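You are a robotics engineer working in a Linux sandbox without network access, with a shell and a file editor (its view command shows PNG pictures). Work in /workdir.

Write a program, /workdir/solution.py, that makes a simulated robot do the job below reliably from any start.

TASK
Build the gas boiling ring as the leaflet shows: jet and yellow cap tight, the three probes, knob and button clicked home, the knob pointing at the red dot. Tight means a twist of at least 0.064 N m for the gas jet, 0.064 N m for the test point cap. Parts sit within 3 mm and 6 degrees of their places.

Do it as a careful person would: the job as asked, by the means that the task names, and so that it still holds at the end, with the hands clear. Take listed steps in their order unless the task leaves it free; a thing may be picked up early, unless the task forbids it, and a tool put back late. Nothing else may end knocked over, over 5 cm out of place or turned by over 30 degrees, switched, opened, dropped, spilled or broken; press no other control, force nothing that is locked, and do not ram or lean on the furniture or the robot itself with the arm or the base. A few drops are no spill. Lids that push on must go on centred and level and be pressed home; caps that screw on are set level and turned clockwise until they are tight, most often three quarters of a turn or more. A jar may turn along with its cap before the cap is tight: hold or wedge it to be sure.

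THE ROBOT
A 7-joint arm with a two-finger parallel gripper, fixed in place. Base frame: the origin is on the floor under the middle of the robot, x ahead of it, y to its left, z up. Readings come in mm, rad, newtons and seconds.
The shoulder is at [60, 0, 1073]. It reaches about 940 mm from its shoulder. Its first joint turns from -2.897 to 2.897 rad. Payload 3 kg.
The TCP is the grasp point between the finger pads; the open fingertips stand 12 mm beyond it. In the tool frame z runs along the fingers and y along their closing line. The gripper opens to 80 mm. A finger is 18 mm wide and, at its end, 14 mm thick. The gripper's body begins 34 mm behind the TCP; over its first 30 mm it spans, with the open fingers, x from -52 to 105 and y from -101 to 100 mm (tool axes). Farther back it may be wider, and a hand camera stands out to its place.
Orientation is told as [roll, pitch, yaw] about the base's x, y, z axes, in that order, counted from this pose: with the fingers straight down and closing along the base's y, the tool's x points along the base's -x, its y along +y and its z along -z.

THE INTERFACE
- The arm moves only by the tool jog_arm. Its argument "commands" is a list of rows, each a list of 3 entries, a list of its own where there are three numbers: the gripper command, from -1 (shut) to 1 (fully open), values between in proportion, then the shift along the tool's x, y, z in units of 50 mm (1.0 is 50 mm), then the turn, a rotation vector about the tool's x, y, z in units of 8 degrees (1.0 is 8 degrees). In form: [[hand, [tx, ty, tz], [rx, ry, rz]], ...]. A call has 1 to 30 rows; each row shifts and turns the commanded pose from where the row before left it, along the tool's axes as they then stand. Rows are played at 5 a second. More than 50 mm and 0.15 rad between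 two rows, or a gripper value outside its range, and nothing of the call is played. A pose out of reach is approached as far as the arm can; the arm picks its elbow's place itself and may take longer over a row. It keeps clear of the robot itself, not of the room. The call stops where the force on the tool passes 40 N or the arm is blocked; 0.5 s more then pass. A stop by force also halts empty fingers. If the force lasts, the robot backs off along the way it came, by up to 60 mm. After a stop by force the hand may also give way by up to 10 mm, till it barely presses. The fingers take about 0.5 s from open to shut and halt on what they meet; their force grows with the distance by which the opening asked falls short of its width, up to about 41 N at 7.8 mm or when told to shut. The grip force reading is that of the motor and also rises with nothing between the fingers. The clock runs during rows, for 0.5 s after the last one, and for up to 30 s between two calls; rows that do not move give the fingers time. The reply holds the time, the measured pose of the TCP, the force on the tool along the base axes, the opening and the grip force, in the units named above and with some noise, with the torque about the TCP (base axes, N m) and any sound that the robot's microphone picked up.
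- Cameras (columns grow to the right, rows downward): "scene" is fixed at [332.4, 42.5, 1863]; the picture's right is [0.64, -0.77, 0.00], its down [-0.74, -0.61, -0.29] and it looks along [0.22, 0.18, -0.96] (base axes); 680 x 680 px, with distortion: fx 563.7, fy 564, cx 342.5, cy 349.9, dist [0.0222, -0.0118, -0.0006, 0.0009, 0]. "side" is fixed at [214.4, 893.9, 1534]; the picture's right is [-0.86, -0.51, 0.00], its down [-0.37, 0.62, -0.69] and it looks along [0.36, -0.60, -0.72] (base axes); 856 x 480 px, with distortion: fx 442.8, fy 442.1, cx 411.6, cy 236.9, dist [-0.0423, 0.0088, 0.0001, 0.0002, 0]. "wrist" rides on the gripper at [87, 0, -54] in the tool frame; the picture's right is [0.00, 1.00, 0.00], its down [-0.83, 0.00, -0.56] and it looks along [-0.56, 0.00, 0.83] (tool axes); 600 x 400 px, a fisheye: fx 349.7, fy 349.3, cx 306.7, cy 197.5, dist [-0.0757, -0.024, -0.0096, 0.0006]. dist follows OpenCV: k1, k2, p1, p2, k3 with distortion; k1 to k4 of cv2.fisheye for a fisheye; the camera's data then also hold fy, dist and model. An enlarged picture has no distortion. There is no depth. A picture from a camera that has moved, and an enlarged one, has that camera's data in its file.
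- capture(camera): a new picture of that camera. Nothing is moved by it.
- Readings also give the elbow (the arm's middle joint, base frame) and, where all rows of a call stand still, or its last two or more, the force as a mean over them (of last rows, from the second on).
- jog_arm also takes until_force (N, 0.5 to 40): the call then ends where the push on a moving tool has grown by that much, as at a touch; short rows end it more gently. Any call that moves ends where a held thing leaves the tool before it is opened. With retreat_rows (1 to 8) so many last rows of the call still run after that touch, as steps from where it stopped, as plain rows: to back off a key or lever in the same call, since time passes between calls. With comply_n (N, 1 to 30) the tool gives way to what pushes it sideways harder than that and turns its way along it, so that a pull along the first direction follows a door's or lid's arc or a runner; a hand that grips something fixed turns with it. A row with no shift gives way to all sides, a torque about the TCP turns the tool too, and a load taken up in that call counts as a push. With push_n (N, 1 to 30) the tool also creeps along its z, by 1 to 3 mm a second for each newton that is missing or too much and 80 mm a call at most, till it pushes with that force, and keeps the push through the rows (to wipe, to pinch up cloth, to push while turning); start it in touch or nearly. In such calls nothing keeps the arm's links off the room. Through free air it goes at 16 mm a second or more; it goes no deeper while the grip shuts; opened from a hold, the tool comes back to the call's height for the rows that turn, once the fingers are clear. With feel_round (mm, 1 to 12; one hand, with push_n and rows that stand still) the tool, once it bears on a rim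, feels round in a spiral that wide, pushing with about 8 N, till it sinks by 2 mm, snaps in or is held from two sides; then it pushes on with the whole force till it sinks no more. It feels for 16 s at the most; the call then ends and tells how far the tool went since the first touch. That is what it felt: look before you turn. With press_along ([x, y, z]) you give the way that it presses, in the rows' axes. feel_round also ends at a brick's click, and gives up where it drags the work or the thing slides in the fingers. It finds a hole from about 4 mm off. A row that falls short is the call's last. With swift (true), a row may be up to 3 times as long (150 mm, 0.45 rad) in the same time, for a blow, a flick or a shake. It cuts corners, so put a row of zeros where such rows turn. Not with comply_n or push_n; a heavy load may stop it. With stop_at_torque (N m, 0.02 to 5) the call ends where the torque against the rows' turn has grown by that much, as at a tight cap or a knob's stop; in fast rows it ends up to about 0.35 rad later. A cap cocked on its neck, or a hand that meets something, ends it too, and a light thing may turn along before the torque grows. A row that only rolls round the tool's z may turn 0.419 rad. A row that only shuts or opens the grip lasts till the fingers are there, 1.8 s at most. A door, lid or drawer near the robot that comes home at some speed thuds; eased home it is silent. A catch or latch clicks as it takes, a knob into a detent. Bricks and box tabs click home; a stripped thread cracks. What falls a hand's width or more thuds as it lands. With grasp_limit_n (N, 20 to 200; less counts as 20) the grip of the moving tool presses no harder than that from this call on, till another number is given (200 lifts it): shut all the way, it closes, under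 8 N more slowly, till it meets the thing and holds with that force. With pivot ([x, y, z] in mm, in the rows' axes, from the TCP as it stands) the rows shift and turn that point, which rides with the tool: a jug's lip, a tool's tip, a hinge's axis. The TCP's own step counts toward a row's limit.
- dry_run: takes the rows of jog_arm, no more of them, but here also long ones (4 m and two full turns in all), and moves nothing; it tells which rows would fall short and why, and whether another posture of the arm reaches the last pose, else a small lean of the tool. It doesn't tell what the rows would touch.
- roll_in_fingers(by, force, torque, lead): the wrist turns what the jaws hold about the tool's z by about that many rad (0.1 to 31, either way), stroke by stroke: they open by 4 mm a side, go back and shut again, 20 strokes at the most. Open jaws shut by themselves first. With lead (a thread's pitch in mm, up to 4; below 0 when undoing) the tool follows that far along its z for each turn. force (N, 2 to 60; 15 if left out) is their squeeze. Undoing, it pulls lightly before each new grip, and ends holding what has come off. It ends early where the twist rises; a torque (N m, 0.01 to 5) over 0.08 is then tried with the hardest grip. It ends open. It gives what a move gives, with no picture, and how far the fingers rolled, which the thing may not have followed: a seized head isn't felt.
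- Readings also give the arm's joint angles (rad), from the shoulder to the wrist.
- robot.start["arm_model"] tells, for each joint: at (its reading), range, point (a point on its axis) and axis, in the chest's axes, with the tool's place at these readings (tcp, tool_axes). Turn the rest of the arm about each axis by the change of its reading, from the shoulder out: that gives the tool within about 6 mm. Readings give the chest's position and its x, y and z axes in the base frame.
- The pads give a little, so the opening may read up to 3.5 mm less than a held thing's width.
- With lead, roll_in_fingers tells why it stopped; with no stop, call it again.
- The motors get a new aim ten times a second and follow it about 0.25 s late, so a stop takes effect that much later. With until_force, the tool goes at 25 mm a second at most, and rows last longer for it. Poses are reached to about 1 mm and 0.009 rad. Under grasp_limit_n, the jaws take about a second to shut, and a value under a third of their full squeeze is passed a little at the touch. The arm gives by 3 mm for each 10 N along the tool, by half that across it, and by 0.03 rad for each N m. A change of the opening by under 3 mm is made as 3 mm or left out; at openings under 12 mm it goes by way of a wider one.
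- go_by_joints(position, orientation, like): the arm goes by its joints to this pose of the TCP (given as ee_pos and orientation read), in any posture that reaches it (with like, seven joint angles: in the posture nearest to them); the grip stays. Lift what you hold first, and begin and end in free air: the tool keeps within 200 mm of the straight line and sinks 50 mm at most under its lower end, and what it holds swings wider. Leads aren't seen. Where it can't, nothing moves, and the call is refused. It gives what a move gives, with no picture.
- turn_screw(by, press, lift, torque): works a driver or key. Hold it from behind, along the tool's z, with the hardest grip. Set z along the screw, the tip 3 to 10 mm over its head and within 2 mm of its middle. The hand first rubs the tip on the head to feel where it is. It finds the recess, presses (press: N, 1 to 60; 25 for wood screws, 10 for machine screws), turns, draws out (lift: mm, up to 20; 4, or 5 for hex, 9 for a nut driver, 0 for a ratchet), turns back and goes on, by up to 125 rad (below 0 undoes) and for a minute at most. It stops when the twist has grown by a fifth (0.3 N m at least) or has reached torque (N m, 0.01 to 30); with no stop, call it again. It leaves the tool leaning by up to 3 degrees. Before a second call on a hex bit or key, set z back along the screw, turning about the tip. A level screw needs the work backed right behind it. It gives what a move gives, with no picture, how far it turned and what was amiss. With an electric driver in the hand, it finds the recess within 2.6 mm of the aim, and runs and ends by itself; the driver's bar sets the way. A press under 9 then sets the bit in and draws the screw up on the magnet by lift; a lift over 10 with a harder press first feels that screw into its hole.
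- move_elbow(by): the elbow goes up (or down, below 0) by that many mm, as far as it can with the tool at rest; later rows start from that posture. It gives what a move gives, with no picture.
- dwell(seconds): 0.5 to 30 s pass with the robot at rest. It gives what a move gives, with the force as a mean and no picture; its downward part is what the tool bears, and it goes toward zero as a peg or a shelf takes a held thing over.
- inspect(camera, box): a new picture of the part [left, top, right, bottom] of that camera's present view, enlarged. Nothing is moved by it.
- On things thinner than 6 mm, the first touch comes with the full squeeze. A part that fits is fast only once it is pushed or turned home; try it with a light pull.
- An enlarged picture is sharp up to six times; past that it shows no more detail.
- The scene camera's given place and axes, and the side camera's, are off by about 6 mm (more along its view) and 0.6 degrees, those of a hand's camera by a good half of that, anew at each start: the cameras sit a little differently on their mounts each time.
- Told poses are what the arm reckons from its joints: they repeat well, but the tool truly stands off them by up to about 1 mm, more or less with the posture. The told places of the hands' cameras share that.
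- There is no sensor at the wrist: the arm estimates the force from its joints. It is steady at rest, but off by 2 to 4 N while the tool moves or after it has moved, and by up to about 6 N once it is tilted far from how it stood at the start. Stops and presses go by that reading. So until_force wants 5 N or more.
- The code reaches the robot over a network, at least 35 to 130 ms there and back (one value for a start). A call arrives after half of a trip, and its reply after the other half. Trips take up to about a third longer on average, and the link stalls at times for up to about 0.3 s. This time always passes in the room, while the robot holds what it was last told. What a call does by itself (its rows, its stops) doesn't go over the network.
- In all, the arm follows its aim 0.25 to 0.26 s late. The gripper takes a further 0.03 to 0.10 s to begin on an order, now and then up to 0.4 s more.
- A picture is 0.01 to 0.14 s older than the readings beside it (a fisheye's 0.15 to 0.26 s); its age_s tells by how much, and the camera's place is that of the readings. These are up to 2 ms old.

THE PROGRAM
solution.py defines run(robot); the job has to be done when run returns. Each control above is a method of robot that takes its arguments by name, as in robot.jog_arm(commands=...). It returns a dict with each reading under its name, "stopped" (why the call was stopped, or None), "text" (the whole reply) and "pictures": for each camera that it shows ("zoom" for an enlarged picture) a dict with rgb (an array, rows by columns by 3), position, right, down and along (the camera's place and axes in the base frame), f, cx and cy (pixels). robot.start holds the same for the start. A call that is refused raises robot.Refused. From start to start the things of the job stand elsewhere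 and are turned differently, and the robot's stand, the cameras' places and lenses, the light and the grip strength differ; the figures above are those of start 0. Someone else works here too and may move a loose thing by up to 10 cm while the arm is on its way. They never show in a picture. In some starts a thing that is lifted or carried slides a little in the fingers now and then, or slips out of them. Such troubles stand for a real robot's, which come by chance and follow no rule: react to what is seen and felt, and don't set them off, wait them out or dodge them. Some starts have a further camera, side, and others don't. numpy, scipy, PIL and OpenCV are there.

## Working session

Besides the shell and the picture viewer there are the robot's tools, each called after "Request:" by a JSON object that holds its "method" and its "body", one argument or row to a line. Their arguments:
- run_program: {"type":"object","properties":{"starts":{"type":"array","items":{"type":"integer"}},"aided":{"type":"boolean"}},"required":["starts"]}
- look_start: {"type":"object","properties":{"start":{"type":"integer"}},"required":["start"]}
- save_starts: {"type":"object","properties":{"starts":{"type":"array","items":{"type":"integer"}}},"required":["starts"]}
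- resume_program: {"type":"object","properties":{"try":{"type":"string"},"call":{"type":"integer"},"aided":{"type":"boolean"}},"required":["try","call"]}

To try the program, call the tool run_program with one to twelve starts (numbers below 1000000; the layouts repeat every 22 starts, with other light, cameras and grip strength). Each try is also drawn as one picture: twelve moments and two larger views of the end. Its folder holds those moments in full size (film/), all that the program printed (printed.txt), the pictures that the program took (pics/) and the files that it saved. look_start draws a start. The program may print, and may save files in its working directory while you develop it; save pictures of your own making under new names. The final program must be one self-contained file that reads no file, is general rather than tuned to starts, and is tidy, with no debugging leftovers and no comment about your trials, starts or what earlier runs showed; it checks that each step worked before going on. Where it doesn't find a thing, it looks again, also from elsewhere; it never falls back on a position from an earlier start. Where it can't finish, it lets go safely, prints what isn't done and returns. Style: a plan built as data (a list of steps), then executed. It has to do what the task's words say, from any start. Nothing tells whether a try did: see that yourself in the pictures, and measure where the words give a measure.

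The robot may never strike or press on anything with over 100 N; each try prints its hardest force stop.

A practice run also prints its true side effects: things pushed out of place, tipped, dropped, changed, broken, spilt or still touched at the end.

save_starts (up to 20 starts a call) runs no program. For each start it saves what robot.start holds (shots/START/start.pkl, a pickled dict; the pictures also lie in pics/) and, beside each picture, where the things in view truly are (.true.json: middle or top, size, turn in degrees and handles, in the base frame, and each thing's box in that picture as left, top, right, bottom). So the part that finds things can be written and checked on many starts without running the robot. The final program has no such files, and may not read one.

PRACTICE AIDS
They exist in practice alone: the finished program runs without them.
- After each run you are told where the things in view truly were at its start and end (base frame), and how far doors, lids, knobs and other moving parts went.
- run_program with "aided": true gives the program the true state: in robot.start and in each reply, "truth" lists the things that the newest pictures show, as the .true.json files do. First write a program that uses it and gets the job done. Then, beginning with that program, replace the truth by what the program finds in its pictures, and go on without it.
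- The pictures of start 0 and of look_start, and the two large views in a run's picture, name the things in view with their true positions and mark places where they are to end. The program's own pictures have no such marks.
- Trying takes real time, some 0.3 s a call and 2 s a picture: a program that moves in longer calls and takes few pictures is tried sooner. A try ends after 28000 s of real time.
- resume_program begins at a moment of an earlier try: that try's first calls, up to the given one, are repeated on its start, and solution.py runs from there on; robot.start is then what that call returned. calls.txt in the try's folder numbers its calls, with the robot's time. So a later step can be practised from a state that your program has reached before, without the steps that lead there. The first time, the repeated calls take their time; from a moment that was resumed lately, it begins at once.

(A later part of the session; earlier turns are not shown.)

```bash
cd /workdir; cat src/j_hand.py
```

```text
# ---------------------------------------------------------------- moving the hand over the bench

HEADROOM, SAG, TOUCH, EMPTY = 10.0, 14.0, 7.0, 0.8
TURNS = np.array([spin(Z, angle) for angle in circle(24)])


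def arch(heights):
    """The lowest line that bends only downward and passes over all the heights."""
    marks, top = np.arange(len(heights)), heights.copy()
    for first, last in itertools.combinations(marks, 2):
        top = np.maximum(top, np.interp(marks, [first, last], heights[[first, last]], -np.inf, -np.inf))
    return top


def alike(tools, other):
    return np.all(np.abs(tools - other)[..., :3, :] < [0.35, 0.35, 0.35, 7], axis=(-2, -1))


@dataclass
class Grip:
    cost: float
    hold: Hold = None
    tool: np.ndarray = None


def best_grip(batches, entries, exits):
    """The best hold that takes a part from its place to a goal; its cost is infinite where there is none."""
    best = Grip(np.inf)
    for batch in batches:
        if batch[0].cost < best.cost and batch[0].entry is not None:
            batch = tuple(itertools.compress(batch, entries(batch)[1] < best.cost))
        if batch and batch[0].cost < best.cost and np.isfinite(exits(batch)).any():
            tools, costs = entries(batch)
            costs = costs + exits(batch)
            if costs.min() < best.cost:
                best = Grip(costs.min(), batch[np.argmin(costs)], tools[np.argmin(costs)])
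    return best


def lies_for(part, grip):
    """Ways to let a part go tilted: so that it settles on its foot or its side, or else as the grip lifts it."""
    kind, righting = part.kind, rotvec(swing(part.pose[:3, 2], Z))
    if kind.holder and part.pose[2, 2] > 0.9:
        return [spin(Y, angle) for angle in (1.2, -1.2, 0.8, -0.8) if kind is not PAN_REST]
    lies = [pose(turn=righting - share * kind.tipping * unit(righting)) @ part.pose for share in (0.4, 0.7, 0.88)
            if not kind.holder and np.linalg.norm(righting) > kind.tipping]
    return lies + ([grip.tool @ inverse(grip.hold.at)] if grip.hold else [])


class Hand:
    """Moves the gripper, and the part in it, clear of what stands on the bench."""

    def __init__(self, arm, bench):
        self.arm, self.bench = arm, bench
        self.held, self.width, self.origin = None, 0.0, None

    @property
    def carried(self):
        """The held part's pose in the room."""
        return self.arm.tool @ self.held.pose

    def safe_heights(self, tools):
        """How high each tool pose has to be for passing over things, even if the held part sags in the fingers."""
        relief = self.bench.relief()
        room = np.minimum(relief.hand_room(tools, self.arm.opening, 12), relief.arm_room(self.arm.posture(tools), 12))
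        if self.held:
            room = np.minimum(room, relief.room_at(tools @ self.held.pose, self.held.kind.mesh.cloud(4.0), 12) - SAG)
        return tools[:, 2, 3] + HEADROOM - room

    def rise(self, height=0.0):
        """Lifts the tool straight up by so much, or more till it is clear of its neighbours."""
        tool = self.arm.tool
        height = max(height, self.safe_heights(tool[None])[0] - tool[2, 3])
        if height > 2:
            self.arm.move(raised(tool, height), step=12 if self.held else 25)

    def approach(self, target):
        """Goes to the target, or as low over it as is safe from the side."""
        arm = self.arm
        self.rise()
        if arm.wound:
            arm.unwind()
        way = arm.between(arm.tool, target, 10 if self.held else 13, 0.042)
        heights = self.safe_heights(way)
        heights[1:-1] = ndimage.maximum_filter1d(heights, 3)[1:-1]
        heights[[0, -1]] = np.maximum(heights, way[:, 2, 3])[[0, -1]]
        way[:, 2, 3] = arch(heights)
        arm.move(*way[:0:-3][::-1])
        arm.lift_elbow()
        if apart(arm.tool, way[-1]) > 1.5:
            arm.move(way[-1])

    def lower(self, target, force=TOUCH):
        """Sinks straight to the target, or till something resists; gives how far over it the tool stays."""
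        arm = self.arm
        gap = (arm.tool - target)[2, 3]
        miss = inverse(arm.tool) @ raised(target, gap)
        if np.linalg.norm(miss[:3, 3]) > 6 or np.linalg.norm(rotvec(miss)) > 0.1:
            raise Hitch('the arm does not reach the place')
        for height, step in ((max(gap - 2, 0), 2.0), (12.0, 5.0), (4.0, 2.0), (0.0, 2.0)):
            if (height < gap - 1 or not height) and arm.follow([raised(target, height)], step, until_force=force):
                break
        return (arm.tool - target)[2, 3]

    def press(self, force, harder=False, **options):
        """Presses straight down till something clicks or the time is up, and takes the load off again."""
        arm = self.arm
        down = (arm.tool[:3, :3].T @ -Z).tolist()
        for _ in range(1 if options else 2):
            if not arm.clicked:
                arm.call('jog_arm', commands=arm.still(12), push_n=force, press_along=down, **options)
        if harder and not arm.clicked:
            arm.follow([raised(arm.tool, -2)], 0.5, until_force=6)
        if arm.reading['force'][2] > 12:
            arm.follow([raised(arm.tool, 0.02 * arm.reading['force'][2])])

    def straighten(self, seat):
        """Leans the held part, whose foot has found the seat's mouth, till it stands right over the seat."""
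        carried = self.carried
        foot, grip = np.r_[seat[:2, 3], carried[2, 3]], apply(carried, inverse(self.held.pose)[2, 3] * Z)
        tool = pose(foot) @ swing(grip - foot, Z) @ pose(-foot) @ self.arm.tool
        self.arm.move(tool)
        self.held.pose = inverse(tool) @ pose(foot, carried[:3, :3])

    def grasp(self, part, hold):
        """Shuts on the part, and checks that it is between the fingers."""
        self.arm.set_jaws(0)
        least = part.kind.least if hold.entry is None else EMPTY
        if self.arm.opening < least:
            self.bench.missed.append(part.middle)
        if not least <= self.arm.opening < hold.width + 3.5:
            raise Hitch(f'the fingers shut on {self.arm.opening:.1f} mm, not on the {part.kind.name}')
        self.bench.loose.remove(part)
        self.bench.note_holder(part)
        self.held = Part(part.kind, inverse(self.arm.tool) @ part.pose if hold.entry is None else inverse(hold.at))
        self.origin, self.width = part.pose, self.arm.opening

    def release(self):
        """Opens a little; gives the part as it is left."""
        part = Part(self.held.kind, self.carried, 1.0)
        self.held = None
        self.arm.set_jaws(self.width + 9)
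        return part

    def back_off(self):
        """Draws the fingers back along their own line if they stand under something."""
        if self.bench.relief().hand_room(self.arm.tool[None], self.arm.opening, 0)[0] < -8:
            self.arm.move(self.arm.tool @ pose(-36 * Z), step=9)

    def nudge(self, part, shunned):
        """Pushes the part to where the hand has more room, if there is a way to; shuns that push from then on."""
        arm = self.arm
        nudges = sorted(self.plan_nudges(part),
                        key=lambda nudge: nudge[0] + sum(3 * alike(nudge[1], other) for other in shunned))
        for _, start, stroke, shift in nudges[:1]:
            shunned.append(start)
            self.rise(20)
            arm.set_jaws(0)
            self.approach(start)
            start = raised(start, max(self.lower(raised(start, -6)) - 5.2, -0.5))
            arm.move(start)
            arm.follow([shifted(start, stroke)], 2.0, until_force=2 * TOUCH)
            part.pose = shifted(part.pose, shift)
            self.rise(20)
            arm.set_jaws(50)

    def has_lost_it(self):
        return self.arm.opening < EMPTY

    def has_slid(self):
        """Whether the part has slid so far that it hangs by a thin end, if at all."""
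        return self.arm.opening < 0.7 * self.width - 1.5

    def costs(self, relief, tools, width, opening):
        """How poor each tool pose is for holding something of that width; infinite where the hand has no room."""
        shape, tools = tools.shape[:-2], tools.reshape(-1, 4, 4)
        costs = np.where((tools[:, 2, 2] < -0.3) & (np.abs(tools[:, 2, 1]) < 0.5), 4 * tools[:, 2, 1] ** 2, np.inf)

        def barred(room):
            return np.where(room < 0.7, np.inf, 0)

        def of_arm(tools):
            posture = self.arm.posture(tools)
            return 2 * posture.strain + barred(relief.arm_room(posture, 2))

        def of_hand(tools):
            swept = np.vstack([fingers(gap).cloud(3.0) for gap in range(round(width), round(opening), 24)])
            room = np.minimum(relief.hand_room(tools, opening, 2), relief.room_at(tools, swept, 0))
            wide = relief.hand_room(tools, opening, 6, 2)
            return barred(room) + 0.5 * ramp(room, 3, 0.7) + ramp(room - wide, 0, 4) * ramp(wide, 3, 0)

        for stage in (lambda tools: barred(relief.hand_room(tools, opening, 2, 20)), of_arm, of_hand):
            left = np.isfinite(costs)
            if left.any():
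                costs[left] += stage(tools[left])
        return costs.reshape(shape)

    def entries(self, relief, part, shunned=(), near=None):
        """A function that gives, for a batch of holds, the best tool pose to take the part with each, and its cost."""
        @functools.cache
        def judge(batch):
            tools = np.array([hold.tools(part) for hold in batch])
            costs = self.costs(relief, tools, batch[0].width, batch[0].opening) + [[hold.cost] for hold in batch]
            costs += sum(2 * alike(tools, other) for other in shunned)
            for index in np.flatnonzero(np.isfinite(costs[:, 0])) if batch[0].entry is not None else ():
                turned = tools[index, 0] @ inverse(batch[index].at)
                costs[index] += 8 * ramp(relief.room(apply(turned, part.kind.mesh.cloud(4.0)), 0), -3, -20)
            if near is not None:
                costs += np.linalg.norm((tools - near)[..., :3, :3], axis=(-2, -1))
            return tools[np.arange(len(batch)), costs.argmin(axis=1)], costs.min(axis=1)
        return judge

    def exits(self, relief, goals):
        """A function that tells how poor each hold of a batch is for setting a part down at the best of the goals."""
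        @functools.cache
        def judge(batch):
            tools = np.array([goals @ hold.at for hold in batch])
            grazing = ramp(tools[..., 2, :3] @ CAMERA[:3, 2], -0.5, -0.15)
            costs = self.costs(relief, tools, batch[0].width, batch[0].width + 9) + 2 * grazing
            return costs.min(axis=1, initial=np.inf)
        return judge

    def plan_grip(self, part, goals, shunned=(), near=None, anyhow=False, gone=()):
        relief = self.bench.relief(part, *gone)
        return best_grip(part.batches(anyhow), self.entries(relief, part, shunned, near), self.exits(relief, goals))

    def can_take(self, part, *gone):
        """Whether the hand has room for any hold on the part, were those other parts gone."""
        entries = self.entries(self.bench.relief(part, *gone), part)
        return any(np.isfinite(entries(batch)[1]).any() for batch in part.batches(anyhow=True))

    def can_nudge(self, part, *gone):
        return any(self.plan_nudges(part, *gone))

    def plan_nudges(self, part, *gone):
        """The pushes with shut fingers after which the part can be taken: cost, tool pose, stroke, part's shift."""
        relief, batches, alone = self.bench.relief(part, *gone), part.batches(anyhow=True), Relief(0)
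        alone.add(part.kind.mesh, part.pose)
        cloud = apply(part.pose, part.kind.mesh.cloud(3.0))
        turns = STANCES[::5] @ pose(-12 * Z)
        for angle, far in itertools.product(circle(4 if part.kind.holder else 8), (10, 20, 30)):
            way = level(heading(part.pose[:, 2]) + angle)
            gaps = cloud[:, 2] - relief.under(cloud + np.arange(0, far + 1, 2)[:, None, None] * way, 0)
            jams = np.sum(gaps < -2, axis=1)
            if jams[-1] > 2 or jams.max() > 2 + jams[0] * (part.pose[2, 2] < 0.9) or gaps[-1].min() > MAT + 2:
                continue
            behind = (cloud - part.middle)[np.abs((cloud - part.middle) @ np.cross(way, Z)) < 14] @ way
            starts = shifted(turns, part.middle + (behind.min() - 17) * way)
            starts[:, 2, 3] += 1.2 - relief.room_at(starts, FINGERTIPS, 2)
            met = np.array([alone.room(apply(starts, FINGERTIPS) + step * way, 0) < -1.5 for step in range(0, 36, 2)])
            run_up = 2 * met.argmax(axis=0)
            strokes = (run_up + far)[:, None] * way
            costs = np.where(run_up > 0, self.costs(relief, starts, 0, 1) + 0.05 * run_up, np.inf)
            for share in (0.3, 0.7, 1):
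                costs[relief.hand_room(np.array(list(map(shifted, starts, share * strokes))), 0, 2, 2) < 0.7] = np.inf
            best, pushed = np.argmin(costs), Part(part.kind, shifted(part.pose, far * way))
            if np.isfinite(costs[best]):
                after = best_grip(batches, self.entries(relief, pushed), lambda batch: 0).cost
                if np.isfinite(after):
                    yield costs[best] + after + far / 20, starts[best], strokes[best], far * way

    def plan_halt(self, part, goals):
        """Poses in which the part can be set down, to be taken again for one of the goals or for a further halt."""
        relief, kind = self.bench.relief(part), part.kind
        here, onward = self.entries(relief, part), self.exits(relief, goals)
        batches = [batch for batch in part.batches(anyhow=True) if np.isfinite(here(batch)[1]).any()]
        places = self.bench.free_places(relief, kind.mesh.size / 2 + 10, self.arm.shoulder)
        standing = [resting(kind, np.eye(4), place, relief) for place in places if not kind.holder]
        lying = [resting(kind, spin(Z, yaw) @ fall, place, relief)
                 for place in places for fall in kind.falls if -0.9 < fall[2, 2] < 0.5 for yaw in circle(8)]
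        to_stand = self.exits(relief, np.reshape([T @ TURNS[::2] for T in standing[:3]], (-1, 4, 4)))
        for halts, exits in ((standing, onward), (lying, onward), (lying, to_stand)):
            costs = [best_grip(Part(kind, T).batches(), self.entries(relief, Part(kind, T)), exits).cost for T in halts]
            for cost, T in sorted(zip(costs, halts), key=lambda pair: pair[0])[:16]:
                poses = T @ (kind.spins if halts is lying else TURNS)
                if np.isfinite(cost) and np.isfinite(best_grip(batches, here, self.exits(relief, poses)).cost):
                    return poses
        lies = lies_for(part, best_grip(batches, here, lambda batch: 0))
        for lie, lift, place in itertools.product(lies, (0, 8), places[:4]):
            poses = raised([resting(kind, turn @ pose(turn=lie[:3, :3]), place, relief) for turn in TURNS[::2]], lift)
            if np.isfinite(best_grip(batches, here, self.exits(relief, poses)).cost):
                return poses
        raise Hitch(f'no hold takes the {kind.name} to its seat')

    def plan_placing(self, goals, shunned=()):
        """The goal at which the hand has the best place and its camera a free view, holding the part as it does."""
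        tools = goals @ inverse(self.held.pose)
        for relief, lift in itertools.product((self.bench.relief(), self.bench.relief(self.held)), (0, 1.5, 3)):
            costs = self.costs(relief, raised(tools, lift), self.width + 1.2, self.width + 10)
            if np.isfinite(costs.min()):
                costs += sum(2 * alike(tools, other) for other in shunned)
                costs += 2 * (relief.room_at(raised(tools, 12), LINE_OF_SIGHT, 4) < 0)
                return goals[np.argmin(costs + 0.1 * np.abs(self.arm.posture(tools).roll + 0.785))]
        raise Hitch(f'the hand has no room to set the {self.held.kind.name} down')
```

```bash
cd /workdir; cat src/l_job.py
```

```text
# ---------------------------------------------------------------- the job

@dataclass(eq=False)
class Step:
    """A part, its seat in the base's frame, how far over the seat it first meets the base, what makes it fast,
    and whether the work so far is looked over after it."""
    name: str
    kind: Kind
    seat: np.ndarray
    mouth: float
    fix: str
    review: bool = False


PLAN = [
    Step('gas jet', JET, spot(0, 0, 12.1), 8.7, 'screw'),
    Step('test point cap', YELLOW_CAP, spot(*TEST_POINT, 4.8), 9, 'screw'),
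    Step('igniter', IGNITER, spot(*PROBE_SEATS['left']), 12, 'click'),
    Step('thermocouple', THERMOCOUPLE, spot(*PROBE_SEATS['front']), 12, 'click'),
    Step('pilot burner', PILOT, spot(*PROBE_SEATS['right']), 12, 'click'),
    Step('spill ring', SPILL_RING, spot(0, 0), 7.9, 'lay'),
    Step('burner body', BODY, spot(0, 0), 12.1, 'lay'),
    Step('flame ring', FLAME_RING, spot(0, 0, 37), 7, 'lay'),
    Step('burner cap', BURNER_CAP, spot(0, 0, 50.3), 5.7, 'lay', review=True),
    *[Step(f'pan rest {number}', PAN_REST, corner, 25.9, 'lay') for number, corner in enumerate(CORNERS, 1)],
    Step('knob bezel', BEZEL, spot(*SPINDLE), 8.5, 'lay'),
    Step('gas knob', KNOB, spot(*SPINDLE, 8.5), 9.3, 'click'),
    Step('spark button', BUTTON, spot(*STEM, 3.8), 7.9, 'click'),
]
ATTEMPTS, TWIST, PITCH, THREAD = 16, 0.125, 1.25, 3.7
SEATED_WITHIN, UNMOVED_WITHIN = 2.4, 3.4
TROUBLES = (Hitch, ArithmeticError, LookupError, ValueError, cv2.error)


class Fitter:
    """Carries out the steps of a plan."""

    def __init__(self, robot, plan):
        self.arm, self.bench = Arm(robot), Bench()
        self.hand = Hand(self.arm, self.bench)
        self.scout = Scout(self.hand, [step.kind for step in plan])
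        self.plan, self.shunned = plan, []

    def prepare(self):
        """Finds the base and the parts; tells whether there is a base to build on."""
        scout = self.scout
        for stage in (scout.find_site, scout.stock):
            for _ in range(3):
                try:
                    stage()
                    break
                except TROUBLES as trouble:
                    print(f'looking round: {trouble}')
            else:
                return False
        return True

    def left(self):
        return [step for step in self.plan if step not in self.bench.fitted]

    def seated(self, step):
        """The step's part as it is to sit."""
        return Part(step.kind, self.bench.base @ step.seat)

    def loosen(self, step, at):
        """Counts a fitted part as loose again."""
        del self.bench.fitted[step]
        self.bench.loose.append(Part(step.kind, self.bench.base @ at, 1.0))

    def goals(self, step):
        """The poses in which the part may be left on its seat."""
        turns = TURNS[:1] if step.kind.order == 1 else TURNS
        return raised(self.bench.base @ step.seat @ turns, THREAD * (step.fix == 'screw'))

    def pick(self, part, view, goals, anyhow=False):
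        """Takes the part with a hold that suits one of the goals; tells whether there is such a hold."""
        arm, hand = self.arm, self.hand
        tool, opening, views = None, None, [view]
        for _ in range(4):
            grip = hand.plan_grip(part, goals, self.shunned, tool, anyhow)
            if np.isinf(grip.cost):
                return False
            if grip.hold.opening == opening and alike(grip.tool, tool):
                break
            tool, opening = grip.tool, grip.hold.opening
            hand.approach(raised(tool @ pose(-45 * Z), 10))
            arm.set_jaws(opening)
            view = self.scout.eyes.zoom(part.middle, 22 + 0.6 * part.kind.mesh.size)
            if not self.scout.refine(part, [*views, view], 8):
                view = self.scout.examine(part, views)
            if not view:
                raise Hitch(f'the {part.kind.name} is no longer where it was seen')
            views.append(view)
        self.shunned.append(grip.tool)
        hand.approach(grip.tool)
        gap = hand.lower(grip.tool)
        if gap > 3:
            if len(self.shunned) > 2:
                hand.nudge(part, self.shunned)
            raise Hitch(f'the fingers met something {gap:.0f} mm over the {part.kind.name}')
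        hand.grasp(part, grip.hold)
        hand.rise(8)
        return True

    def set_down(self, goals, look=True):
        """Leaves the held part at one of the poses."""
        hand = self.hand
        goal = hand.plan_placing(goals)
        hand.approach(raised(goal, 25) @ inverse(hand.held.pose))
        if look and goal[2, 2] > 0.9:
            self.scout.gauge()
        tool = raised(goal, -2) @ inverse(hand.held.pose)
        hand.approach(tool)
        if hand.lower(tool) > 12 and look:
            raise Hitch(f'the {hand.held.kind.name} met something over the bench')
        self.let_go()

    def put_aside(self):
        """Leaves the held part in its holder or at a free place, turned as it lay before or else as it hangs now."""
        hand, kind, relief = self.hand, self.hand.held.kind, self.bench.relief()
        places = self.bench.free_places(relief, kind.mesh.size / 2 + 10, self.arm.shoulder)
        choices = [[resting(kind, turn @ pose(turn=lie[:3, :3]), place, relief) for place in places for turn in TURNS]
                   for lie in (hand.origin, hand.carried)]
        choices.insert(0 if kind.holder and hand.origin[2, 2] > 0.9 and not hand.has_slid() else 2, [hand.origin])
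        for goals in filter(None, choices):
            with contextlib.suppress(Hitch):
                return self.set_down(np.array(goals), look=False)
            if not hand.held or hand.has_lost_it():
                break
        raise Hitch(f'the {kind.name} was not put aside')

    def regauge(self):
        """Measures the held part afresh, over a free place where nothing else is seen behind it."""
        arm, hand = self.arm, self.hand
        for place in self.bench.free_places(self.bench.relief(), 20, arm.shoulder)[:1]:
            turn = heading(place - arm.shoulder) - heading(hand.carried[:3, 3] - arm.shoulder)
            hand.approach(pose(place + 20 * Z, turn * Z) @ pose(turn=hand.carried[:3, :3]) @ inverse(hand.held.pose))
        self.scout.gauge(doubt=0.02)

    def choose(self, step, parts):
        """Of like parts: one that stands in the step's seat, else a fallen one that can be taken, else the nearest."""
        seat = self.seated(step).pose

        def rank(part):
            upright = part.pose[2, 2] > 0.95
            urgency = 0 if apart(part.pose, seat) < 30 else 2 if upright else 1 if self.hand.can_take(part) else 3
            return urgency, apart(part.pose, self.bench.base)
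        return min(parts, key=rank) if len(parts) > 1 else parts[0]

    def stands(self, part):
        """Steps that leave a pan rest for a while in a free holder, or turned aside in a free socket.

        The hand needs room to turn round what is still to be screwed on."""
        bench, kind = self.bench, part.kind
        if kind is not PAN_REST:
            return []
        seats = [(step.seat @ spin(Z, angle), step.mouth)
                 for step in self.left() if step.kind is kind for angle in circle(4)[1:]]
        seats += [(inverse(bench.base) @ T @ spin(Z, angle), mesh.corners[:, 2].max())
                  for mesh, T in bench.holders if mesh is kind.holder for angle in circle(4)]
        return [Step(kind.name, kind, seat, mouth, 'lay') for seat, mouth in seats
                if all(apart(other.pose, bench.base @ seat) > 30 for other in bench.loose if other is not part)
                and all(apart(step.seat, seat) > 100 for step in self.left() if step.fix == 'screw')]

    def best_stand(self, part, crowded):
        """The stand that suits the part on its way to a seat, far from a part that it crowds; or None."""
        hand, found = self.hand, [(np.inf, None)]
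        seats = np.vstack([self.goals(step) for step in self.left() if step.kind is part.kind])
        for stand in self.stands(part):
            there = self.seated(stand)
            cost = hand.plan_grip(part, self.goals(stand), self.shunned).cost
            if np.isfinite(cost):
                cost += hand.plan_grip(there, seats, gone=[part]).cost
                found.append((cost + (20 * ramp(apart(there.pose, crowded.pose), 380, 150) if crowded else 0), stand))
        return min(found, key=lambda pair: pair[0])[1]

    def make_room(self, part):
        """Gives a part that has to go before the hand has room at this one; else nudges it, else doubts the map."""
        bench, hand = self.bench, self.hand
        fitted = {other: step for other, step in zip(bench.built(), bench.fitted) if step.kind is PAN_REST}
        near = sorted((other for other in [*bench.loose, *fitted] if other is not part),
                      key=lambda other: np.linalg.norm(other.middle - part.middle))[:8]
        for test in (hand.can_take, hand.can_nudge):
            if test(part, *near):
                count = next(count for count in range(len(near) + 1) if test(part, *near[:count]))
                if not count:
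                    hand.nudge(part, self.shunned)
                    raise Hitch(f'the {part.kind.name} lay too tight to be taken')
                other = near[count - 1]
                if other in fitted:
                    self.loosen(fitted[other], bench.fitted[fitted[other]])
                return other
        for width in (2, 2, 4, 8, 16):
            bench.bare_round(part, width)
            if hand.can_take(part, *near):
                return None
        bench.missed.append(part.middle)
        raise Hitch(f'the hand has no room to take the {part.kind.name}')

    def blocker(self, step):
        """The topmost of the later steps' parts that lie over the step's seat, if there is one."""
        bench, seated = self.bench, self.seated(step)
        for other in self.plan[self.plan.index(step):]:
            if other in bench.fitted and other.fix == 'lay' and self.seated(other).overlaps(seated, 0.1):
                self.loosen(other, bench.fitted[other])
        parts = [part for part in bench.loose if part.kind is not step.kind and part.overlaps(seated, 0.1)]
        return max(parts, key=lambda part: part.middle[2], default=None)

    def fetch(self, step):
        """Takes the step's part or one that is in its way, with halts where no one hold will do.

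        Gives the step whose seat it is to go to."""
        hand, in_way, crowded = self.hand, None, None
        for _ in range(8):
            in_way = in_way or self.blocker(step)
            if in_way:
                part, view = self.scout.locate(in_way.kind, functools.partial(nearest, in_way.pose))
            else:
                part, view = self.scout.locate(step.kind, functools.partial(self.choose, step))
            aim = next(other for other in [step, *self.left()] if other.kind is part.kind)
            free_order = step.kind.holder and part.kind.holder is step.kind.holder
            due = not in_way or free_order and part.pose[2, 3] < self.bench.base[2, 3] - 20
            started = aim.fix == 'screw' and apart(part.pose, self.seated(aim).pose) < aim.mouth - 2
            if due and (started or self.pick(part, view, self.goals(aim))):
                return aim
            if not hand.can_take(part):
                in_way, crowded = self.make_room(part), part
                continue
            stand = self.best_stand(part, crowded)
            if stand and self.pick(part, view, self.goals(stand)):
                return stand
            halts = hand.plan_halt(part, np.vstack([self.goals(other) for other in [aim, *self.stands(part)]]))
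            if self.pick(part, view, halts, anyhow=True):
                self.set_down(halts)
                in_way = crowded = None
        raise Hitch(f'no hold takes the {step.kind.name} to its seat')

    def offer(self, step, afresh):
        """Brings the held part onto its seat as far as it goes freely; measures it afresh first, if asked to."""
        arm, hand, bench = self.arm, self.hand, self.bench
        if afresh:
            self.regauge()
        goal = hand.plan_placing(self.goals(step), self.shunned)
        self.shunned.append(goal @ inverse(hand.held.pose))
        arm.clicked = False
        goal = pose(step.seat[:3, 3], (inverse(bench.base) @ goal)[:3, :3])

        def tool(height):
            return raised(bench.base @ goal, height) @ inverse(hand.held.pose)

        def take_aim():
            view = self.scout.gauge(known=afresh)
            if step.seat[2, 3] > -PLATE / 2:
                self.scout.follow_base(view)

        hand.approach(tool(step.mouth + 25))
        take_aim()
        hand.approach(tool(step.mouth + 15))
        if hand.lower(tool(step.mouth + 5)) > 3:
            raise Hitch(f'the {step.name} met something over its seat')
        take_aim()
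        height = hand.lower(tool(-2)) - 2
        if step.kind.holder and height > step.mouth - 7:
            hand.press(8, feel_round=8 if step.kind is PAN_REST else 5)
            if (arm.tool - tool(0))[2, 3] < height - 1.5:
                hand.straighten(bench.base @ goal)
            height = hand.lower(tool(-2)) - 2
        elif step.mouth + 3 > height > (THREAD + 0.7 if step.fix == 'screw' else step.mouth - 2.5):
            hand.press(8, feel_round=4)
            height = (arm.tool - tool(0))[2, 3]
        if step.fix == 'lay' and step.mouth - 1.5 > height > 2.5:
            height = hand.lower(tool(-2) if step.kind.holder else raised(arm.tool, -height - 2), 2.5 * TOUCH) - 2
        if height > (2.5 if step.kind is PAN_REST else step.mouth - 2.5):
            raise Hitch(f'the {step.name} stays {height:.1f} mm over its seat')

    def let_go(self):
        self.bench.loose.append(self.hand.release())
        self.hand.back_off()

    def part_of(self, step):
        """The loose part that is nearest to the step's seat, of those that suit it."""
        return nearest(self.seated(step).pose, [part for part in self.bench.loose if part.kind is step.kind])

    def lay(self, step):
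        self.let_go()

    def click(self, step):
        """Presses the part home; if it doesn't click, lets it settle and presses again, harder."""
        arm, hand = self.arm, self.hand
        for attempt in range(3):
            if attempt:
                arm.set_jaws(hand.width + 9)
                arm.set_jaws(0)
            hand.press(30, harder=attempt > 0)
            if arm.clicked:
                return self.let_go()
        raise Hitch(f'the {step.name} does not click')

    def screw(self, step):
        """Takes the part from straight above, and turns it till a second try finds it as tight as the first."""
        arm, hand = self.arm, self.hand
        if hand.held:
            self.let_go()
        part, seat = self.part_of(step), self.seated(step).pose
        tools = raised(seat @ TURNS, (part.pose - seat)[2, 3] + 15) @ DOWN
        tool = tools[np.argmin(arm.posture(tools).strain + np.abs(arm.posture(tools).roll + 1.5))]
        hand.approach(raised(tool, 40))
        arm.set_jaws(28)
        self.scout.follow_base(self.scout.eyes.zoom(part.middle, 60))
        tool = shifted(tool, (self.seated(step).pose - seat)[:3, 3])
        hand.approach(tool)
        hand.lower(tool)
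        stops = 0
        for _ in range(5):
            text = arm.call('roll_in_fingers', by=25, force=20, torque=TWIST, lead=PITCH)['text']
            if 'hold nothing' in text:
                raise Hitch(f'the {step.name} is not on its thread')
            stops = stops + 1 if 'rose to the torque' in text or 'turns too hard' in text else 0
            if stops == 2:
                return
        raise Hitch(f'the {step.name} does not get tight')

    def confirm(self, step):
        """Looks whether the part sits in its place."""
        bench, scout, part = self.bench, self.scout, self.part_of(step)
        self.hand.rise(60)
        view = scout.eyes.zoom(part.middle, 55 + 0.4 * step.kind.mesh.size)
        scout.follow_base(view)
        seated, at = scout.verify(step, view, SEATED_WITHIN)
        if not seated:
            part.pose = bench.base @ at
            raise Hitch(f'the {step.name} does not sit right')
        bench.loose.remove(part)
        bench.fitted[step] = at

    def review(self):
        """Looks and tells whether the parts that lie on the base, with none on them, are all still in place."""
        bench, scout, view, count = self.bench, self.scout, None, len(self.bench.fitted)
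        for index, step in reversed(list(enumerate(self.plan))):
            above = bench.loose + [self.seated(other) for other in self.plan[index + 1:] if other in bench.fitted]
            laid = step in bench.fitted and step.fix == 'lay'
            if laid and not any(self.seated(step).overlaps(part, 0.6) for part in above):
                if view is None:
                    view = scout.look(apply(bench.base, (0, -15, 30)), 280, 175, 0.2)
                    scout.follow_base(view)
                seated, at = scout.verify(step, view, UNMOVED_WITHIN)
                if not seated:
                    print(f'{step.name}: it has left its place')
                    self.loosen(step, at)
        return len(bench.fitted) == count

    def recover(self):
        """Brings the hand clear after a hitch, and notes where a lost part may have fallen."""
        hand = self.hand
        if hand.held and hand.has_lost_it():
            part = hand.release()
            seats = [raised(self.seated(step).pose, step.mouth / 3) for step in self.left()
                     if step.kind is part.kind and part.overlaps(self.seated(step))]
            guess = seats[0] if seats else resting(part.kind, np.eye(4), part.middle, self.bench.ground)
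            self.bench.loose.append(Part(part.kind, guess))
        elif not hand.held:
            self.arm.set_jaws(self.arm.opening + 9)
        hand.rise(20)

    def perform(self, step):
        """Works at the step till it is done or an earlier one turns out to be undone; tells whether to go on."""
        hand, aim, offers, upset = self.hand, step, 0, False
        self.shunned = []
        for _ in range(ATTEMPTS):
            try:
                if upset:
                    self.recover()
                if hand.held and (hand.has_slid() or not 0 < offers < (6 if hand.held.kind.holder else 3)):
                    self.put_aside()
                if upset and not hand.held and not self.review() or step in self.bench.fitted:
                    return True
                if not hand.held:
                    offers = 0
                    aim = self.fetch(step)
                if hand.held:
                    offers += 1
                    self.offer(aim, afresh=offers % 2 == 0)
                getattr(self, aim.fix)(aim)
                if aim in self.plan:
                    self.confirm(aim)
                if aim is step:
                    if step.review or not self.left():
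                        self.review()
                    return True
                upset = False
            except TROUBLES as trouble:
                print(f'{step.name}: {trouble}')
                upset = True
        return False

    def withdraw(self):
        """Puts down what is still in the fingers, at a free place or else right below, and lifts the hand clear."""
        arm, hand = self.arm, self.hand
        for attempt in range(4):
            try:
                self.recover()
                if hand.held and attempt < 2:
                    self.put_aside()
                elif hand.held and arm.follow([raised(arm.tool, BENCH_HEIGHT - arm.tool[2, 3])], 5, until_force=TOUCH):
                    self.let_go()
                return hand.rise(80)
            except TROUBLES as trouble:
                print(f'withdrawing: {trouble}')


def run(robot):
    fitter = Fitter(robot, PLAN)
    if fitter.prepare():
        for _ in range(3 * len(PLAN)):
            if not fitter.left() or not fitter.perform(fitter.left()[0]):
                break
        fitter.withdraw()
    left = ', '.join(step.name for step in fitter.left())
    print(f'Not done: {left}' if left else 'The boiling ring is built.')
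```

```bash
cd /workdir; cat src/k_scout.py; cat dev/res.py dev/p.py dev/t62.py dev/t83.py; sed -n 1,70p runs/065_start124/calls.txt | cut -c1-150; cat runs/065_start124/printed.txt
```

```text
# ---------------------------------------------------------------- looking

SURVEYS = ([(-450, -110, 0.35), (-260, -10, 0.35), (260, -40, 0.35), (450, -50, 0.35), (500, 90, 0)],
           [(-330, -190, 0.35), (-400, 80, 0.35), (380, 100, 0.2), (330, -180, 0.35), (0, -200, 0.35)],
           [(-560, -60, 0.35), (-230, 120, 0.2), (0, 0, 0.2), (230, 120, 0.2), (560, -100, 0.35)])


class Scout:
    """Looks with the hand's camera, and keeps what is known of the bench up to date."""

    def __init__(self, hand, kinds):
        self.hand, self.bench, self.eyes, self.kinds = hand, hand.bench, Eyes(hand.arm), kinds
        self.surveys, self.fruitless = iter(6 * SURVEYS), []

    def look(self, point, distance, radius, slant=0.45, unlike=()):
        self.hand.approach(self.eyes.viewpoint(self.bench.relief(), point, distance, slant, unlike))
        return self.eyes.zoom(point, radius)

    def find_site(self):
        """Finds the base and the leaflet behind it, and how the camera sits."""
        bench, arm = self.bench, self.hand.arm
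        for azimuth in (0, 0.45, -0.45, 0.9, -0.9, 1.35, -1.35, 0.2, -0.2, 0.7, -0.7):
            guess = arm.shoulder * [1, 1, 0] + 600 * level(azimuth) + (BENCH_HEIGHT + PLATE) * Z
            base, score = find_base(self.look(guess, 560, 300, 0.3), guess)
            if score > 0.27:
                break
        else:
            raise Hitch('the base is not to be seen')
        bench.base = base
        over = self.look(bench.place(0, 60) + PLATE * Z, 560, 300, 0.3)
        bench.base = find_base(over, base[:3, 3])[0]
        self.eyes.cast = over.cast = colour_cast(bench.base, [over])
        over.kept.clear()
        front = pose(bench.place(0, 143), heading(bench.place(1, 0) - bench.place(0, 0)) * Z)
        leaflet, score = find_leaflet(over, front)
        bench.leaflet = [leaflet] if score > 0.25 else [front @ spot(x, 10) for x in (-150, 150)]
        bench.furnish(Relief(BENCH_HEIGHT + 100))
        if not self.hand.held:
            arm.set_jaws(30)
        views = []
        for slant in (0.6, 0.6, 0.3):
            views.append(self.look(apply(bench.base, (0, -30, 0)), 240, 150, slant, views))
        bench.base, self.eyes.mount, score = calibrate(bench.base, views)
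        if score < 0.2:
            raise Hitch('the base is not clearly seen')
        self.plate, self.eyes.cast = bench.base[2, 3], colour_cast(bench.base, [over, *views])

    def missing(self):
        """The kinds of the parts whose places are not known."""
        wanted = list(self.kinds)
        for part in self.bench.loose + self.bench.built() + [self.hand.held]:
            if part and part.kind in wanted:
                wanted.remove(part.kind)
        return wanted

    def collect(self, views, fallen):
        """Notes the missing parts that the pictures show; a doubtful or contested one gets a closer look."""
        bench, wanted = self.bench, self.missing()
        blocks = bench.blocks(90 if fallen else 30)
        parts = find_parts(views, bench.ground, blocks, wanted, bench.loose + bench.built(), fallen)
        parts = [part for part in parts if bench.admits(part, FAINT)]
        bench.loose += parts
        contested = {kind for kind in wanted if sum(part.kind is kind for part in parts) > wanted.count(kind)}
        for part in parts:
            if (part.score < SURE or part.kind in contested) and not self.examine(part):
                part.score = 0
        for part in sorted(parts, key=lambda part: -part.score):
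            if not part.score or part.kind not in wanted:
                bench.loose.remove(part)
                continue
            wanted.remove(part.kind)
            bench.note_holder(part)

    def survey(self, fallen):
        """Looks the bench over, from other places each time."""
        bench = self.bench
        views = [self.look(bench.place(right, away), 420, 250, slant) for right, away, slant in next(self.surveys, [])]
        if bench.ground.floor > self.plate:
            bench.furnish(map_ground(views, self.plate - PLATE))
        self.collect(views, fallen)

    def stock(self):
        """Finds the loose parts; looks again for those that do not stand as they should."""
        self.hand.arm.set_jaws(80)
        for fallen in (False, True):
            if self.missing():
                self.survey(fallen)

    def refine(self, part, views, radius):
        """Sets the part's pose from the pictures, if the last one shows it; tells whether it does."""
        kind = part.kind
        T, scores = recognise(kind, views, part.middle, radius, self.bench.ground, (False, True), [part.pose],
                              self.bench.screens(part.middle, part))
        seen = self.bench.admits(Part(kind, T, scores[-1]))
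        if seen:
            part.pose, part.score = T, scores[-1]
        return seen

    def examine(self, part, views=()):
        """A close picture of the part from another side than the given ones, or None if it is not where noted.

        The place of a part with no score is a mere guess."""
        size = part.kind.mesh.size
        view = self.look(part.middle, 190 + 0.5 * size, 45 + 0.55 * size, unlike=[*views, *self.fruitless])
        if not part.score:
            view.known = [other for other in self.bench.loose + self.bench.built() if other is not part]
        if self.refine(part, [*views, view], 20 if part.score else 20 + size / 4):
            return view
        view.kept.clear()
        self.fruitless = [view, *self.fruitless[:2]]
        return None

    def locate(self, kind, choose):
        """The loose part of that kind that the function chooses, with a fresh picture of it."""
        bench = self.bench
        for _ in range(2 * len(SURVEYS) + 1):
            parts = [part for part in bench.loose if part.kind is kind]
            if not parts:
                self.survey(True)
                continue
            part = choose(parts)
            view = self.examine(part)
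            if view and part.score < RIVAL:
                view = self.examine(part, [view])
            if view:
                return part, view
            view = self.look(part.middle, 330, 190, 0.35)
            bench.loose.remove(part)
            self.collect([view], True)
        raise Hitch(f'the {kind.name} is not to be seen')

    def follow_base(self, view):
        """Sets the base's pose anew from a close picture."""
        bench, hand = self.bench, self.hand
        start = raised(bench.base, self.plate - bench.base[2, 3])
        screens = bench.screens(bench.base[:3, 3]) + ([(hand.held.kind.mesh, hand.carried)] if hand.held else [])
        T, support = fit(BASE, start, [view], [3, 3, 0.4, 1e-3, 1e-3, 0.01], (4, 2.5, 1.5, 1, 0.7), screens, 600)
        if support[0] < 0.28:
            wider = fit(BASE, start, [view], [15, 15, 0.4, 1e-3, 1e-3, 0.05], np.geomspace(16, 0.7, 8), screens, 600)
            T, support = max((T, support), wider, key=lambda pair: pair[1][0])
        if support[0] < 0.17:
            self.find_site()
            self.survey(False)
            raise Hitch('the base has moved')
        bench.base = T

    def gauge(self, doubt=0.1, known=False):
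        """Measures how the part sits in the fingers; gives the picture.

        It is taken to have sunk or swung only where the picture bears that out better by more than the doubt.
        If the picture does not show it, it will do that its pose is known from just before."""
        held = self.hand.held
        kind, wide = held.kind, held.kind is SPILL_RING
        if self.hand.has_slid():
            raise Hitch(f'the {kind.name} has slid from its hold')
        view = self.eyes.zoom(self.hand.arm.tool[:3, 3] + 0.3 * (self.hand.carried - self.hand.arm.tool)[:3, 3], 100)
        frame = pose(view.tool[:3, 3], (heading(view.tool[:3, 1]) - np.pi / 2) * Z)
        before = inverse(frame) @ view.tool @ held.pose
        deepest = min(apply(before, kind.mesh.corners)[:, 2].max() + 13, 26)

        def best_of(sinks, swings, turns, spread):
            for sink, angle, turn, twist in itertools.product(sinks, swings, turns, kind.twists):
                start = frame @ pose(-sink * Z, angle * Y) @ spin(Z, turn) @ before @ twist
                colour, odds = kind.colour(start[2, 3]), -0.005 * min(abs(sink), 12) - 0.1 * abs(angle)
                T, support = fit(kind.mesh, start, [view], spread, (3, 1.8, 1, 0.6), frame=frame, colour=colour)
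                yield likeness(kind, kind.mesh, T, [view], support)[0] + odds, T

        score, T = max(best_of([0], [0], [0], [0.8, 0.7, 1.2, 0.02, 0.003, 0.1]), key=lambda pair: pair[0])
        for sinks, swings in (((0, 3, -2), (0, 0.15, -0.15)), (np.arange(0, deepest, 4), np.arange(-1.35, 1.4, 0.3))):
            turns = (0, -0.07, 0.07, -0.14, 0.14) if wide else (0,)
            spread = [0.25, 0.7, 2.5, 0.08 if wide else 0.02, 0.1, 0.1]
            other = max(best_of(sinks, swings, turns, spread), key=lambda pair: pair[0])
            if other[0] > score + (0 if wide else doubt * ramp(score, 0, 2 * SEEN)):
                score, T = other
            if score > 2 * SEEN:
                break
        if score > 0.7 * SEEN:
            T = inverse(view.tool) @ T
            held.pose = T if kind.order == 1 else T @ spin(Z, -rotvec(inverse(held.pose) @ T)[2])
        elif not known:
            raise Hitch(f'the {kind.name} is not seen in the fingers')
        return view

    def seat_of(self, step, views):
        """Where the step's part is found near its seat, in the base's frame, and how surely."""
        bench, kind = self.bench, step.kind
        seat = bench.base @ step.seat
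        screens = [(other.kind.mesh, bench.base @ at) for other, at in bench.fitted.items() if other is not step]
        screens.append((BASE, bench.base))

        def best_of(starts, spread, reaches):
            for start in starts:
                T, supports = fit(kind.mesh, start, views, spread, reaches, screens, colour=kind.colour(seat[2, 3]))
                yield likeness(kind, kind.mesh, T, views, supports, screens).mean(), T

        starts = [raised(seat @ turn, height) for height in (0, 3.5, step.mouth) for turn in kind.twists]
        score, T = max(best_of(starts, [0.7, 0.7, 3, 0.05, 0.05, 0.2], (2.5, 1.5, 1, 0.6)), key=lambda pair: pair[0])
        if score < SURE and step.fix == 'lay':
            starts = [shifted(seat, far * level(way) + 4 * Z) for far in (5, 11) for way in circle(6)]
            other = max(best_of(starts, [4, 4, 3, 0.08, 0.08, 0.2], (5, 3, 1.5, 1, 0.6)), key=lambda pair: pair[0])
            if other[0] > score + 0.06:
                score, T = other
        return inverse(bench.base) @ T, score

    def verify(self, step, view, slack):
        """Whether the step's part sits within the slack of its place, and its pose; a doubt gets a second look."""
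        kind, views = step.kind, [view]
        while True:
            at, score = self.seat_of(step, views)
            miss = inverse(step.seat) @ at
            turn = np.linalg.norm(rotvec(miss)) if kind.order == 1 else angle_between(miss[:3, 2], Z)
            seated = np.linalg.norm(miss[:2, 3]) < slack and -4 < miss[2, 3] < 2 and turn < 0.08
            if len(views) > 1 or seated and score > 0.25:
                return seated and score > SEEN, at
            middle = apply(self.bench.base @ step.seat, kind.mesh.middle)
            views.append(self.look(middle, 190, 60 + 0.4 * kind.mesh.size, 0.7, views))
# resume: the first DONE steps count as fitted, and only UPTO steps are done
def _run(robot):
    robot.start = {**robot.start, **robot.dwell(seconds=0.5), 'pictures': robot.capture(camera='wrist')['pictures']}
    fitter = Fitter(robot, PLAN)
    fitter.bench.fitted = {s: s.seat for s in PLAN[:DONE]}
    fitter.bench.holders = [(REST_HOLDER if k == 'pan rest' else PROBE_HOLDER, spot(*v)) for k, v in globals().get('HOLDERS', [])]
    built = fitter.bench.built
    fitter.bench.built = lambda: built() if fitter.bench.base is not None else []
    if fitter.prepare():
        while fitter.left() and PLAN.index(fitter.left()[0]) < UPTO and fitter.perform(fitter.left()[0]): pass
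        fitter.withdraw()
    print('left', [s.name for s in fitter.left()])
DONE, UPTO, ATTEMPTS = 5, 7, 16
HOLDERS = [('pan rest', [658.94, -68.11, 748.73, -0.17]), ('pan rest', [672.96, 51.62, 746.88, -0.15]), ('pan rest', [684.11, 114.04, 746.82, -0.12]), ('pan rest', [664.38, -4.5, 747.18, -0.14]), ('pilot burner', [554.13, 127.81, 747.0, 0.81]), ('igniter', [543.61, 72.33, 747.37, 1.94]), ('thermocouple', [535.17, 17.36, 747.18, -1.2])]
from lib import *
import resource,pickle
class R:
    start=pickle.load(open(sorted(glob.glob('shots/*/start.pkl'))[0],'rb'))
    class Refused(Exception): pass
def mem(): return resource.getrusage(resource.RUSAGE_SELF).ru_maxrss//1024
KINDS={k.name:k for k in list(globals().values()) if isinstance(k,Kind)}
def setup(run,done):
    F=Fitter(R,PLAN); b=F.bench; d=pickle.load(open(run+'/bench.pkl','rb'))
    b.base,b.leaflet=d['base'],d['leaflet']; b.ground=Relief(d['floor']); b.ground.heights[:]=d['heights']
    b.loose=[Part(KINDS[n],T,0.6) for n,T in d['loose']]
    for p in b.loose: b.note_holder(p)
    for s in PLAN[:done]:
        b.loose.remove(next(p for p in b.loose if p.kind is s.kind)); b.fitted[s]=s.seat
    return F
if __name__=='__main__':
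    F=setup('runs/052_start84',6); b,h=F.bench,F.hand; s=PLAN[6]
    p=next(p for p in b.loose if p.kind is BODY); p.pose=shifted(p.pose,np.array([955.1,69.1,762])-p.middle)
    def T(name,f):
        t=time.time(); r=f(); print(name,f'{time.time()-t:.1f}s',mem(),'MB',r if not isinstance(r,np.ndarray) else r[0],flush=True); return r
    print(mem())
    T('grip',lambda:h.plan_grip(p,F.goals(s)).cost)
    T('batches',lambda:(len(p.batches(True)),sum(map(len,p.batches(True)))))
    if T('can_take',lambda:h.can_take(p)):
        T('halt',lambda:h.plan_halt(p,F.goals(s)))
    else: T('room',lambda:F.make_room(p))
from t62 import *
run='runs/063_start116'
F=setup(run,5); b,h=F.bench,F.hand; s=PLAN[5]
p=next(p for p in b.loose if p.kind is SPILL_RING); T0=pickle.load(open('/tmp/T270.pkl','rb'))
def T(name,f):
    t=time.time()
    try: r=f()
    except Hitch as e: r=str(e)
    print(name,f'{time.time()-t:.1f}s',mem(),'MB',r if not isinstance(r,np.ndarray) else (r[0][:3,3],r[0][:3,2]),flush=True); return r
def desc(g): return (g.cost,None if g.hold is None else (g.hold.width,g.hold.gap,g.tool[:3,3],g.tool[:3,2],g.tool[:3,1],(inverse(p.pose)@g.tool)[:3,3]))
mid=SPILL_RING.mesh.middle
for name,P in (('leaning',T0),('leaning flipped',T0@pose(mid)@UPSIDE_DOWN@pose(-mid)),('flat upside down',resting(SPILL_RING,UPSIDE_DOWN,p.middle,b.ground))):
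    p.pose=P; print('==',name)
    T('grip',lambda:desc(h.plan_grip(p,F.goals(s))))
    T('batches',lambda:(len(p.batches(True)),sum(map(len,p.batches(True)))))
    if T('can_take',lambda:h.can_take(p)):
        H=T('halt',lambda:h.plan_halt(p,F.goals(s)))
        if not isinstance(H,str): T('grip anyhow',lambda:desc(h.plan_grip(p,H,anyhow=True)))
1 2.4 s jog_arm
2 2.5 s inspect
3 9.8 s jog_arm
4 9.9 s inspect
5 16.4 s jog_arm
6 16.4 s inspect
7 23.3 s jog_arm
8 26.0 s jog_arm
9 26.1 s inspect
10 29.8 s jog_arm
11 29.9 s inspect
12 33.2 s jog_arm
13 33.3 s inspect
14 38.9 s jog_arm
15 41.7 s jog_arm
16 41.8 s inspect
17 43.9 s jog_arm
18 44.0 s inspect
19 48.8 s jog_arm
20 50.0 s jog_arm
21 50.0 s inspect
22 52.2 s jog_arm
23 53.4 s jog_arm
24 53.4 s inspect
25 56.8 s jog_arm
26 56.9 s inspect
27 89.7 s jog_arm
28 89.8 s inspect
29 91.7 s jog_arm
30 91.8 s inspect
31 94.4 s jog_arm
32 94.5 s inspect
33 109.6 s jog_arm
34 111.0 s jog_arm
35 111.0 s inspect
36 118.2 s jog_arm
37 119.6 s jog_arm
38 122.5 s jog_arm
39 124.3 s jog_arm
40 125.9 s jog_arm
41 127.3 s jog_arm
42 129.3 s jog_arm
43 134.8 s jog_arm
44 136.2 s jog_arm
45 137.4 s jog_arm
46 140.4 s jog_arm
47 140.5 s inspect
48 144.2 s jog_arm
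49 145.4 s jog_arm
50 145.5 s inspect
51 171.4 s jog_arm
52 171.4 s inspect
53 177.5 s jog_arm
54 177.6 s inspect
55 185.3 s jog_arm
56 185.4 s inspect
57 200.9 s jog_arm
58 202.2 s jog_arm
59 203.5 s jog_arm
60 203.6 s inspect
61 219.2 s jog_arm
62 220.4 s jog_arm
63 221.8 s jog_arm
64 221.9 s inspect
65 237.3 s jog_arm
66 238.5 s jog_arm
67 239.9 s jog_arm
68 240.0 s inspect
69 255.3 s jog_arm
70 256.6 s jog_arm
gas jet: the arm was stopped: stopped in row 23: the held thing left the tool; the commanded pose is now the measured one
gas jet: the hand has no room to take the gas jet
gas jet: the hand has no room to take the gas jet
gas jet: the hand has no room to take the gas jet
gas jet: the hand has no room to take the gas jet
gas jet: the hand has no room to take the gas jet
gas jet: the hand has no room to take the gas jet
gas jet: the hand has no room to take the gas jet
gas jet: the gas jet is no longer where it was seen
gas jet: the gas jet is no longer where it was seen
gas jet: the gas jet is no longer where it was seen
gas jet: the fingers shut on 7.4 mm, not on the gas jet
gas jet: the gas jet is no longer where it was seen
gas jet: the gas jet is not to be seen
gas jet: the gas jet is not to be seen
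gas jet: the gas jet is no longer where it was seen
Not done: gas jet, test point cap, igniter, thermocouple, pilot burner, spill ring, burner body, flame ring, burner cap, pan rest 1, pan rest 2, pan rest 3, pan rest 4, knob bezel, gas knob, spark button
```

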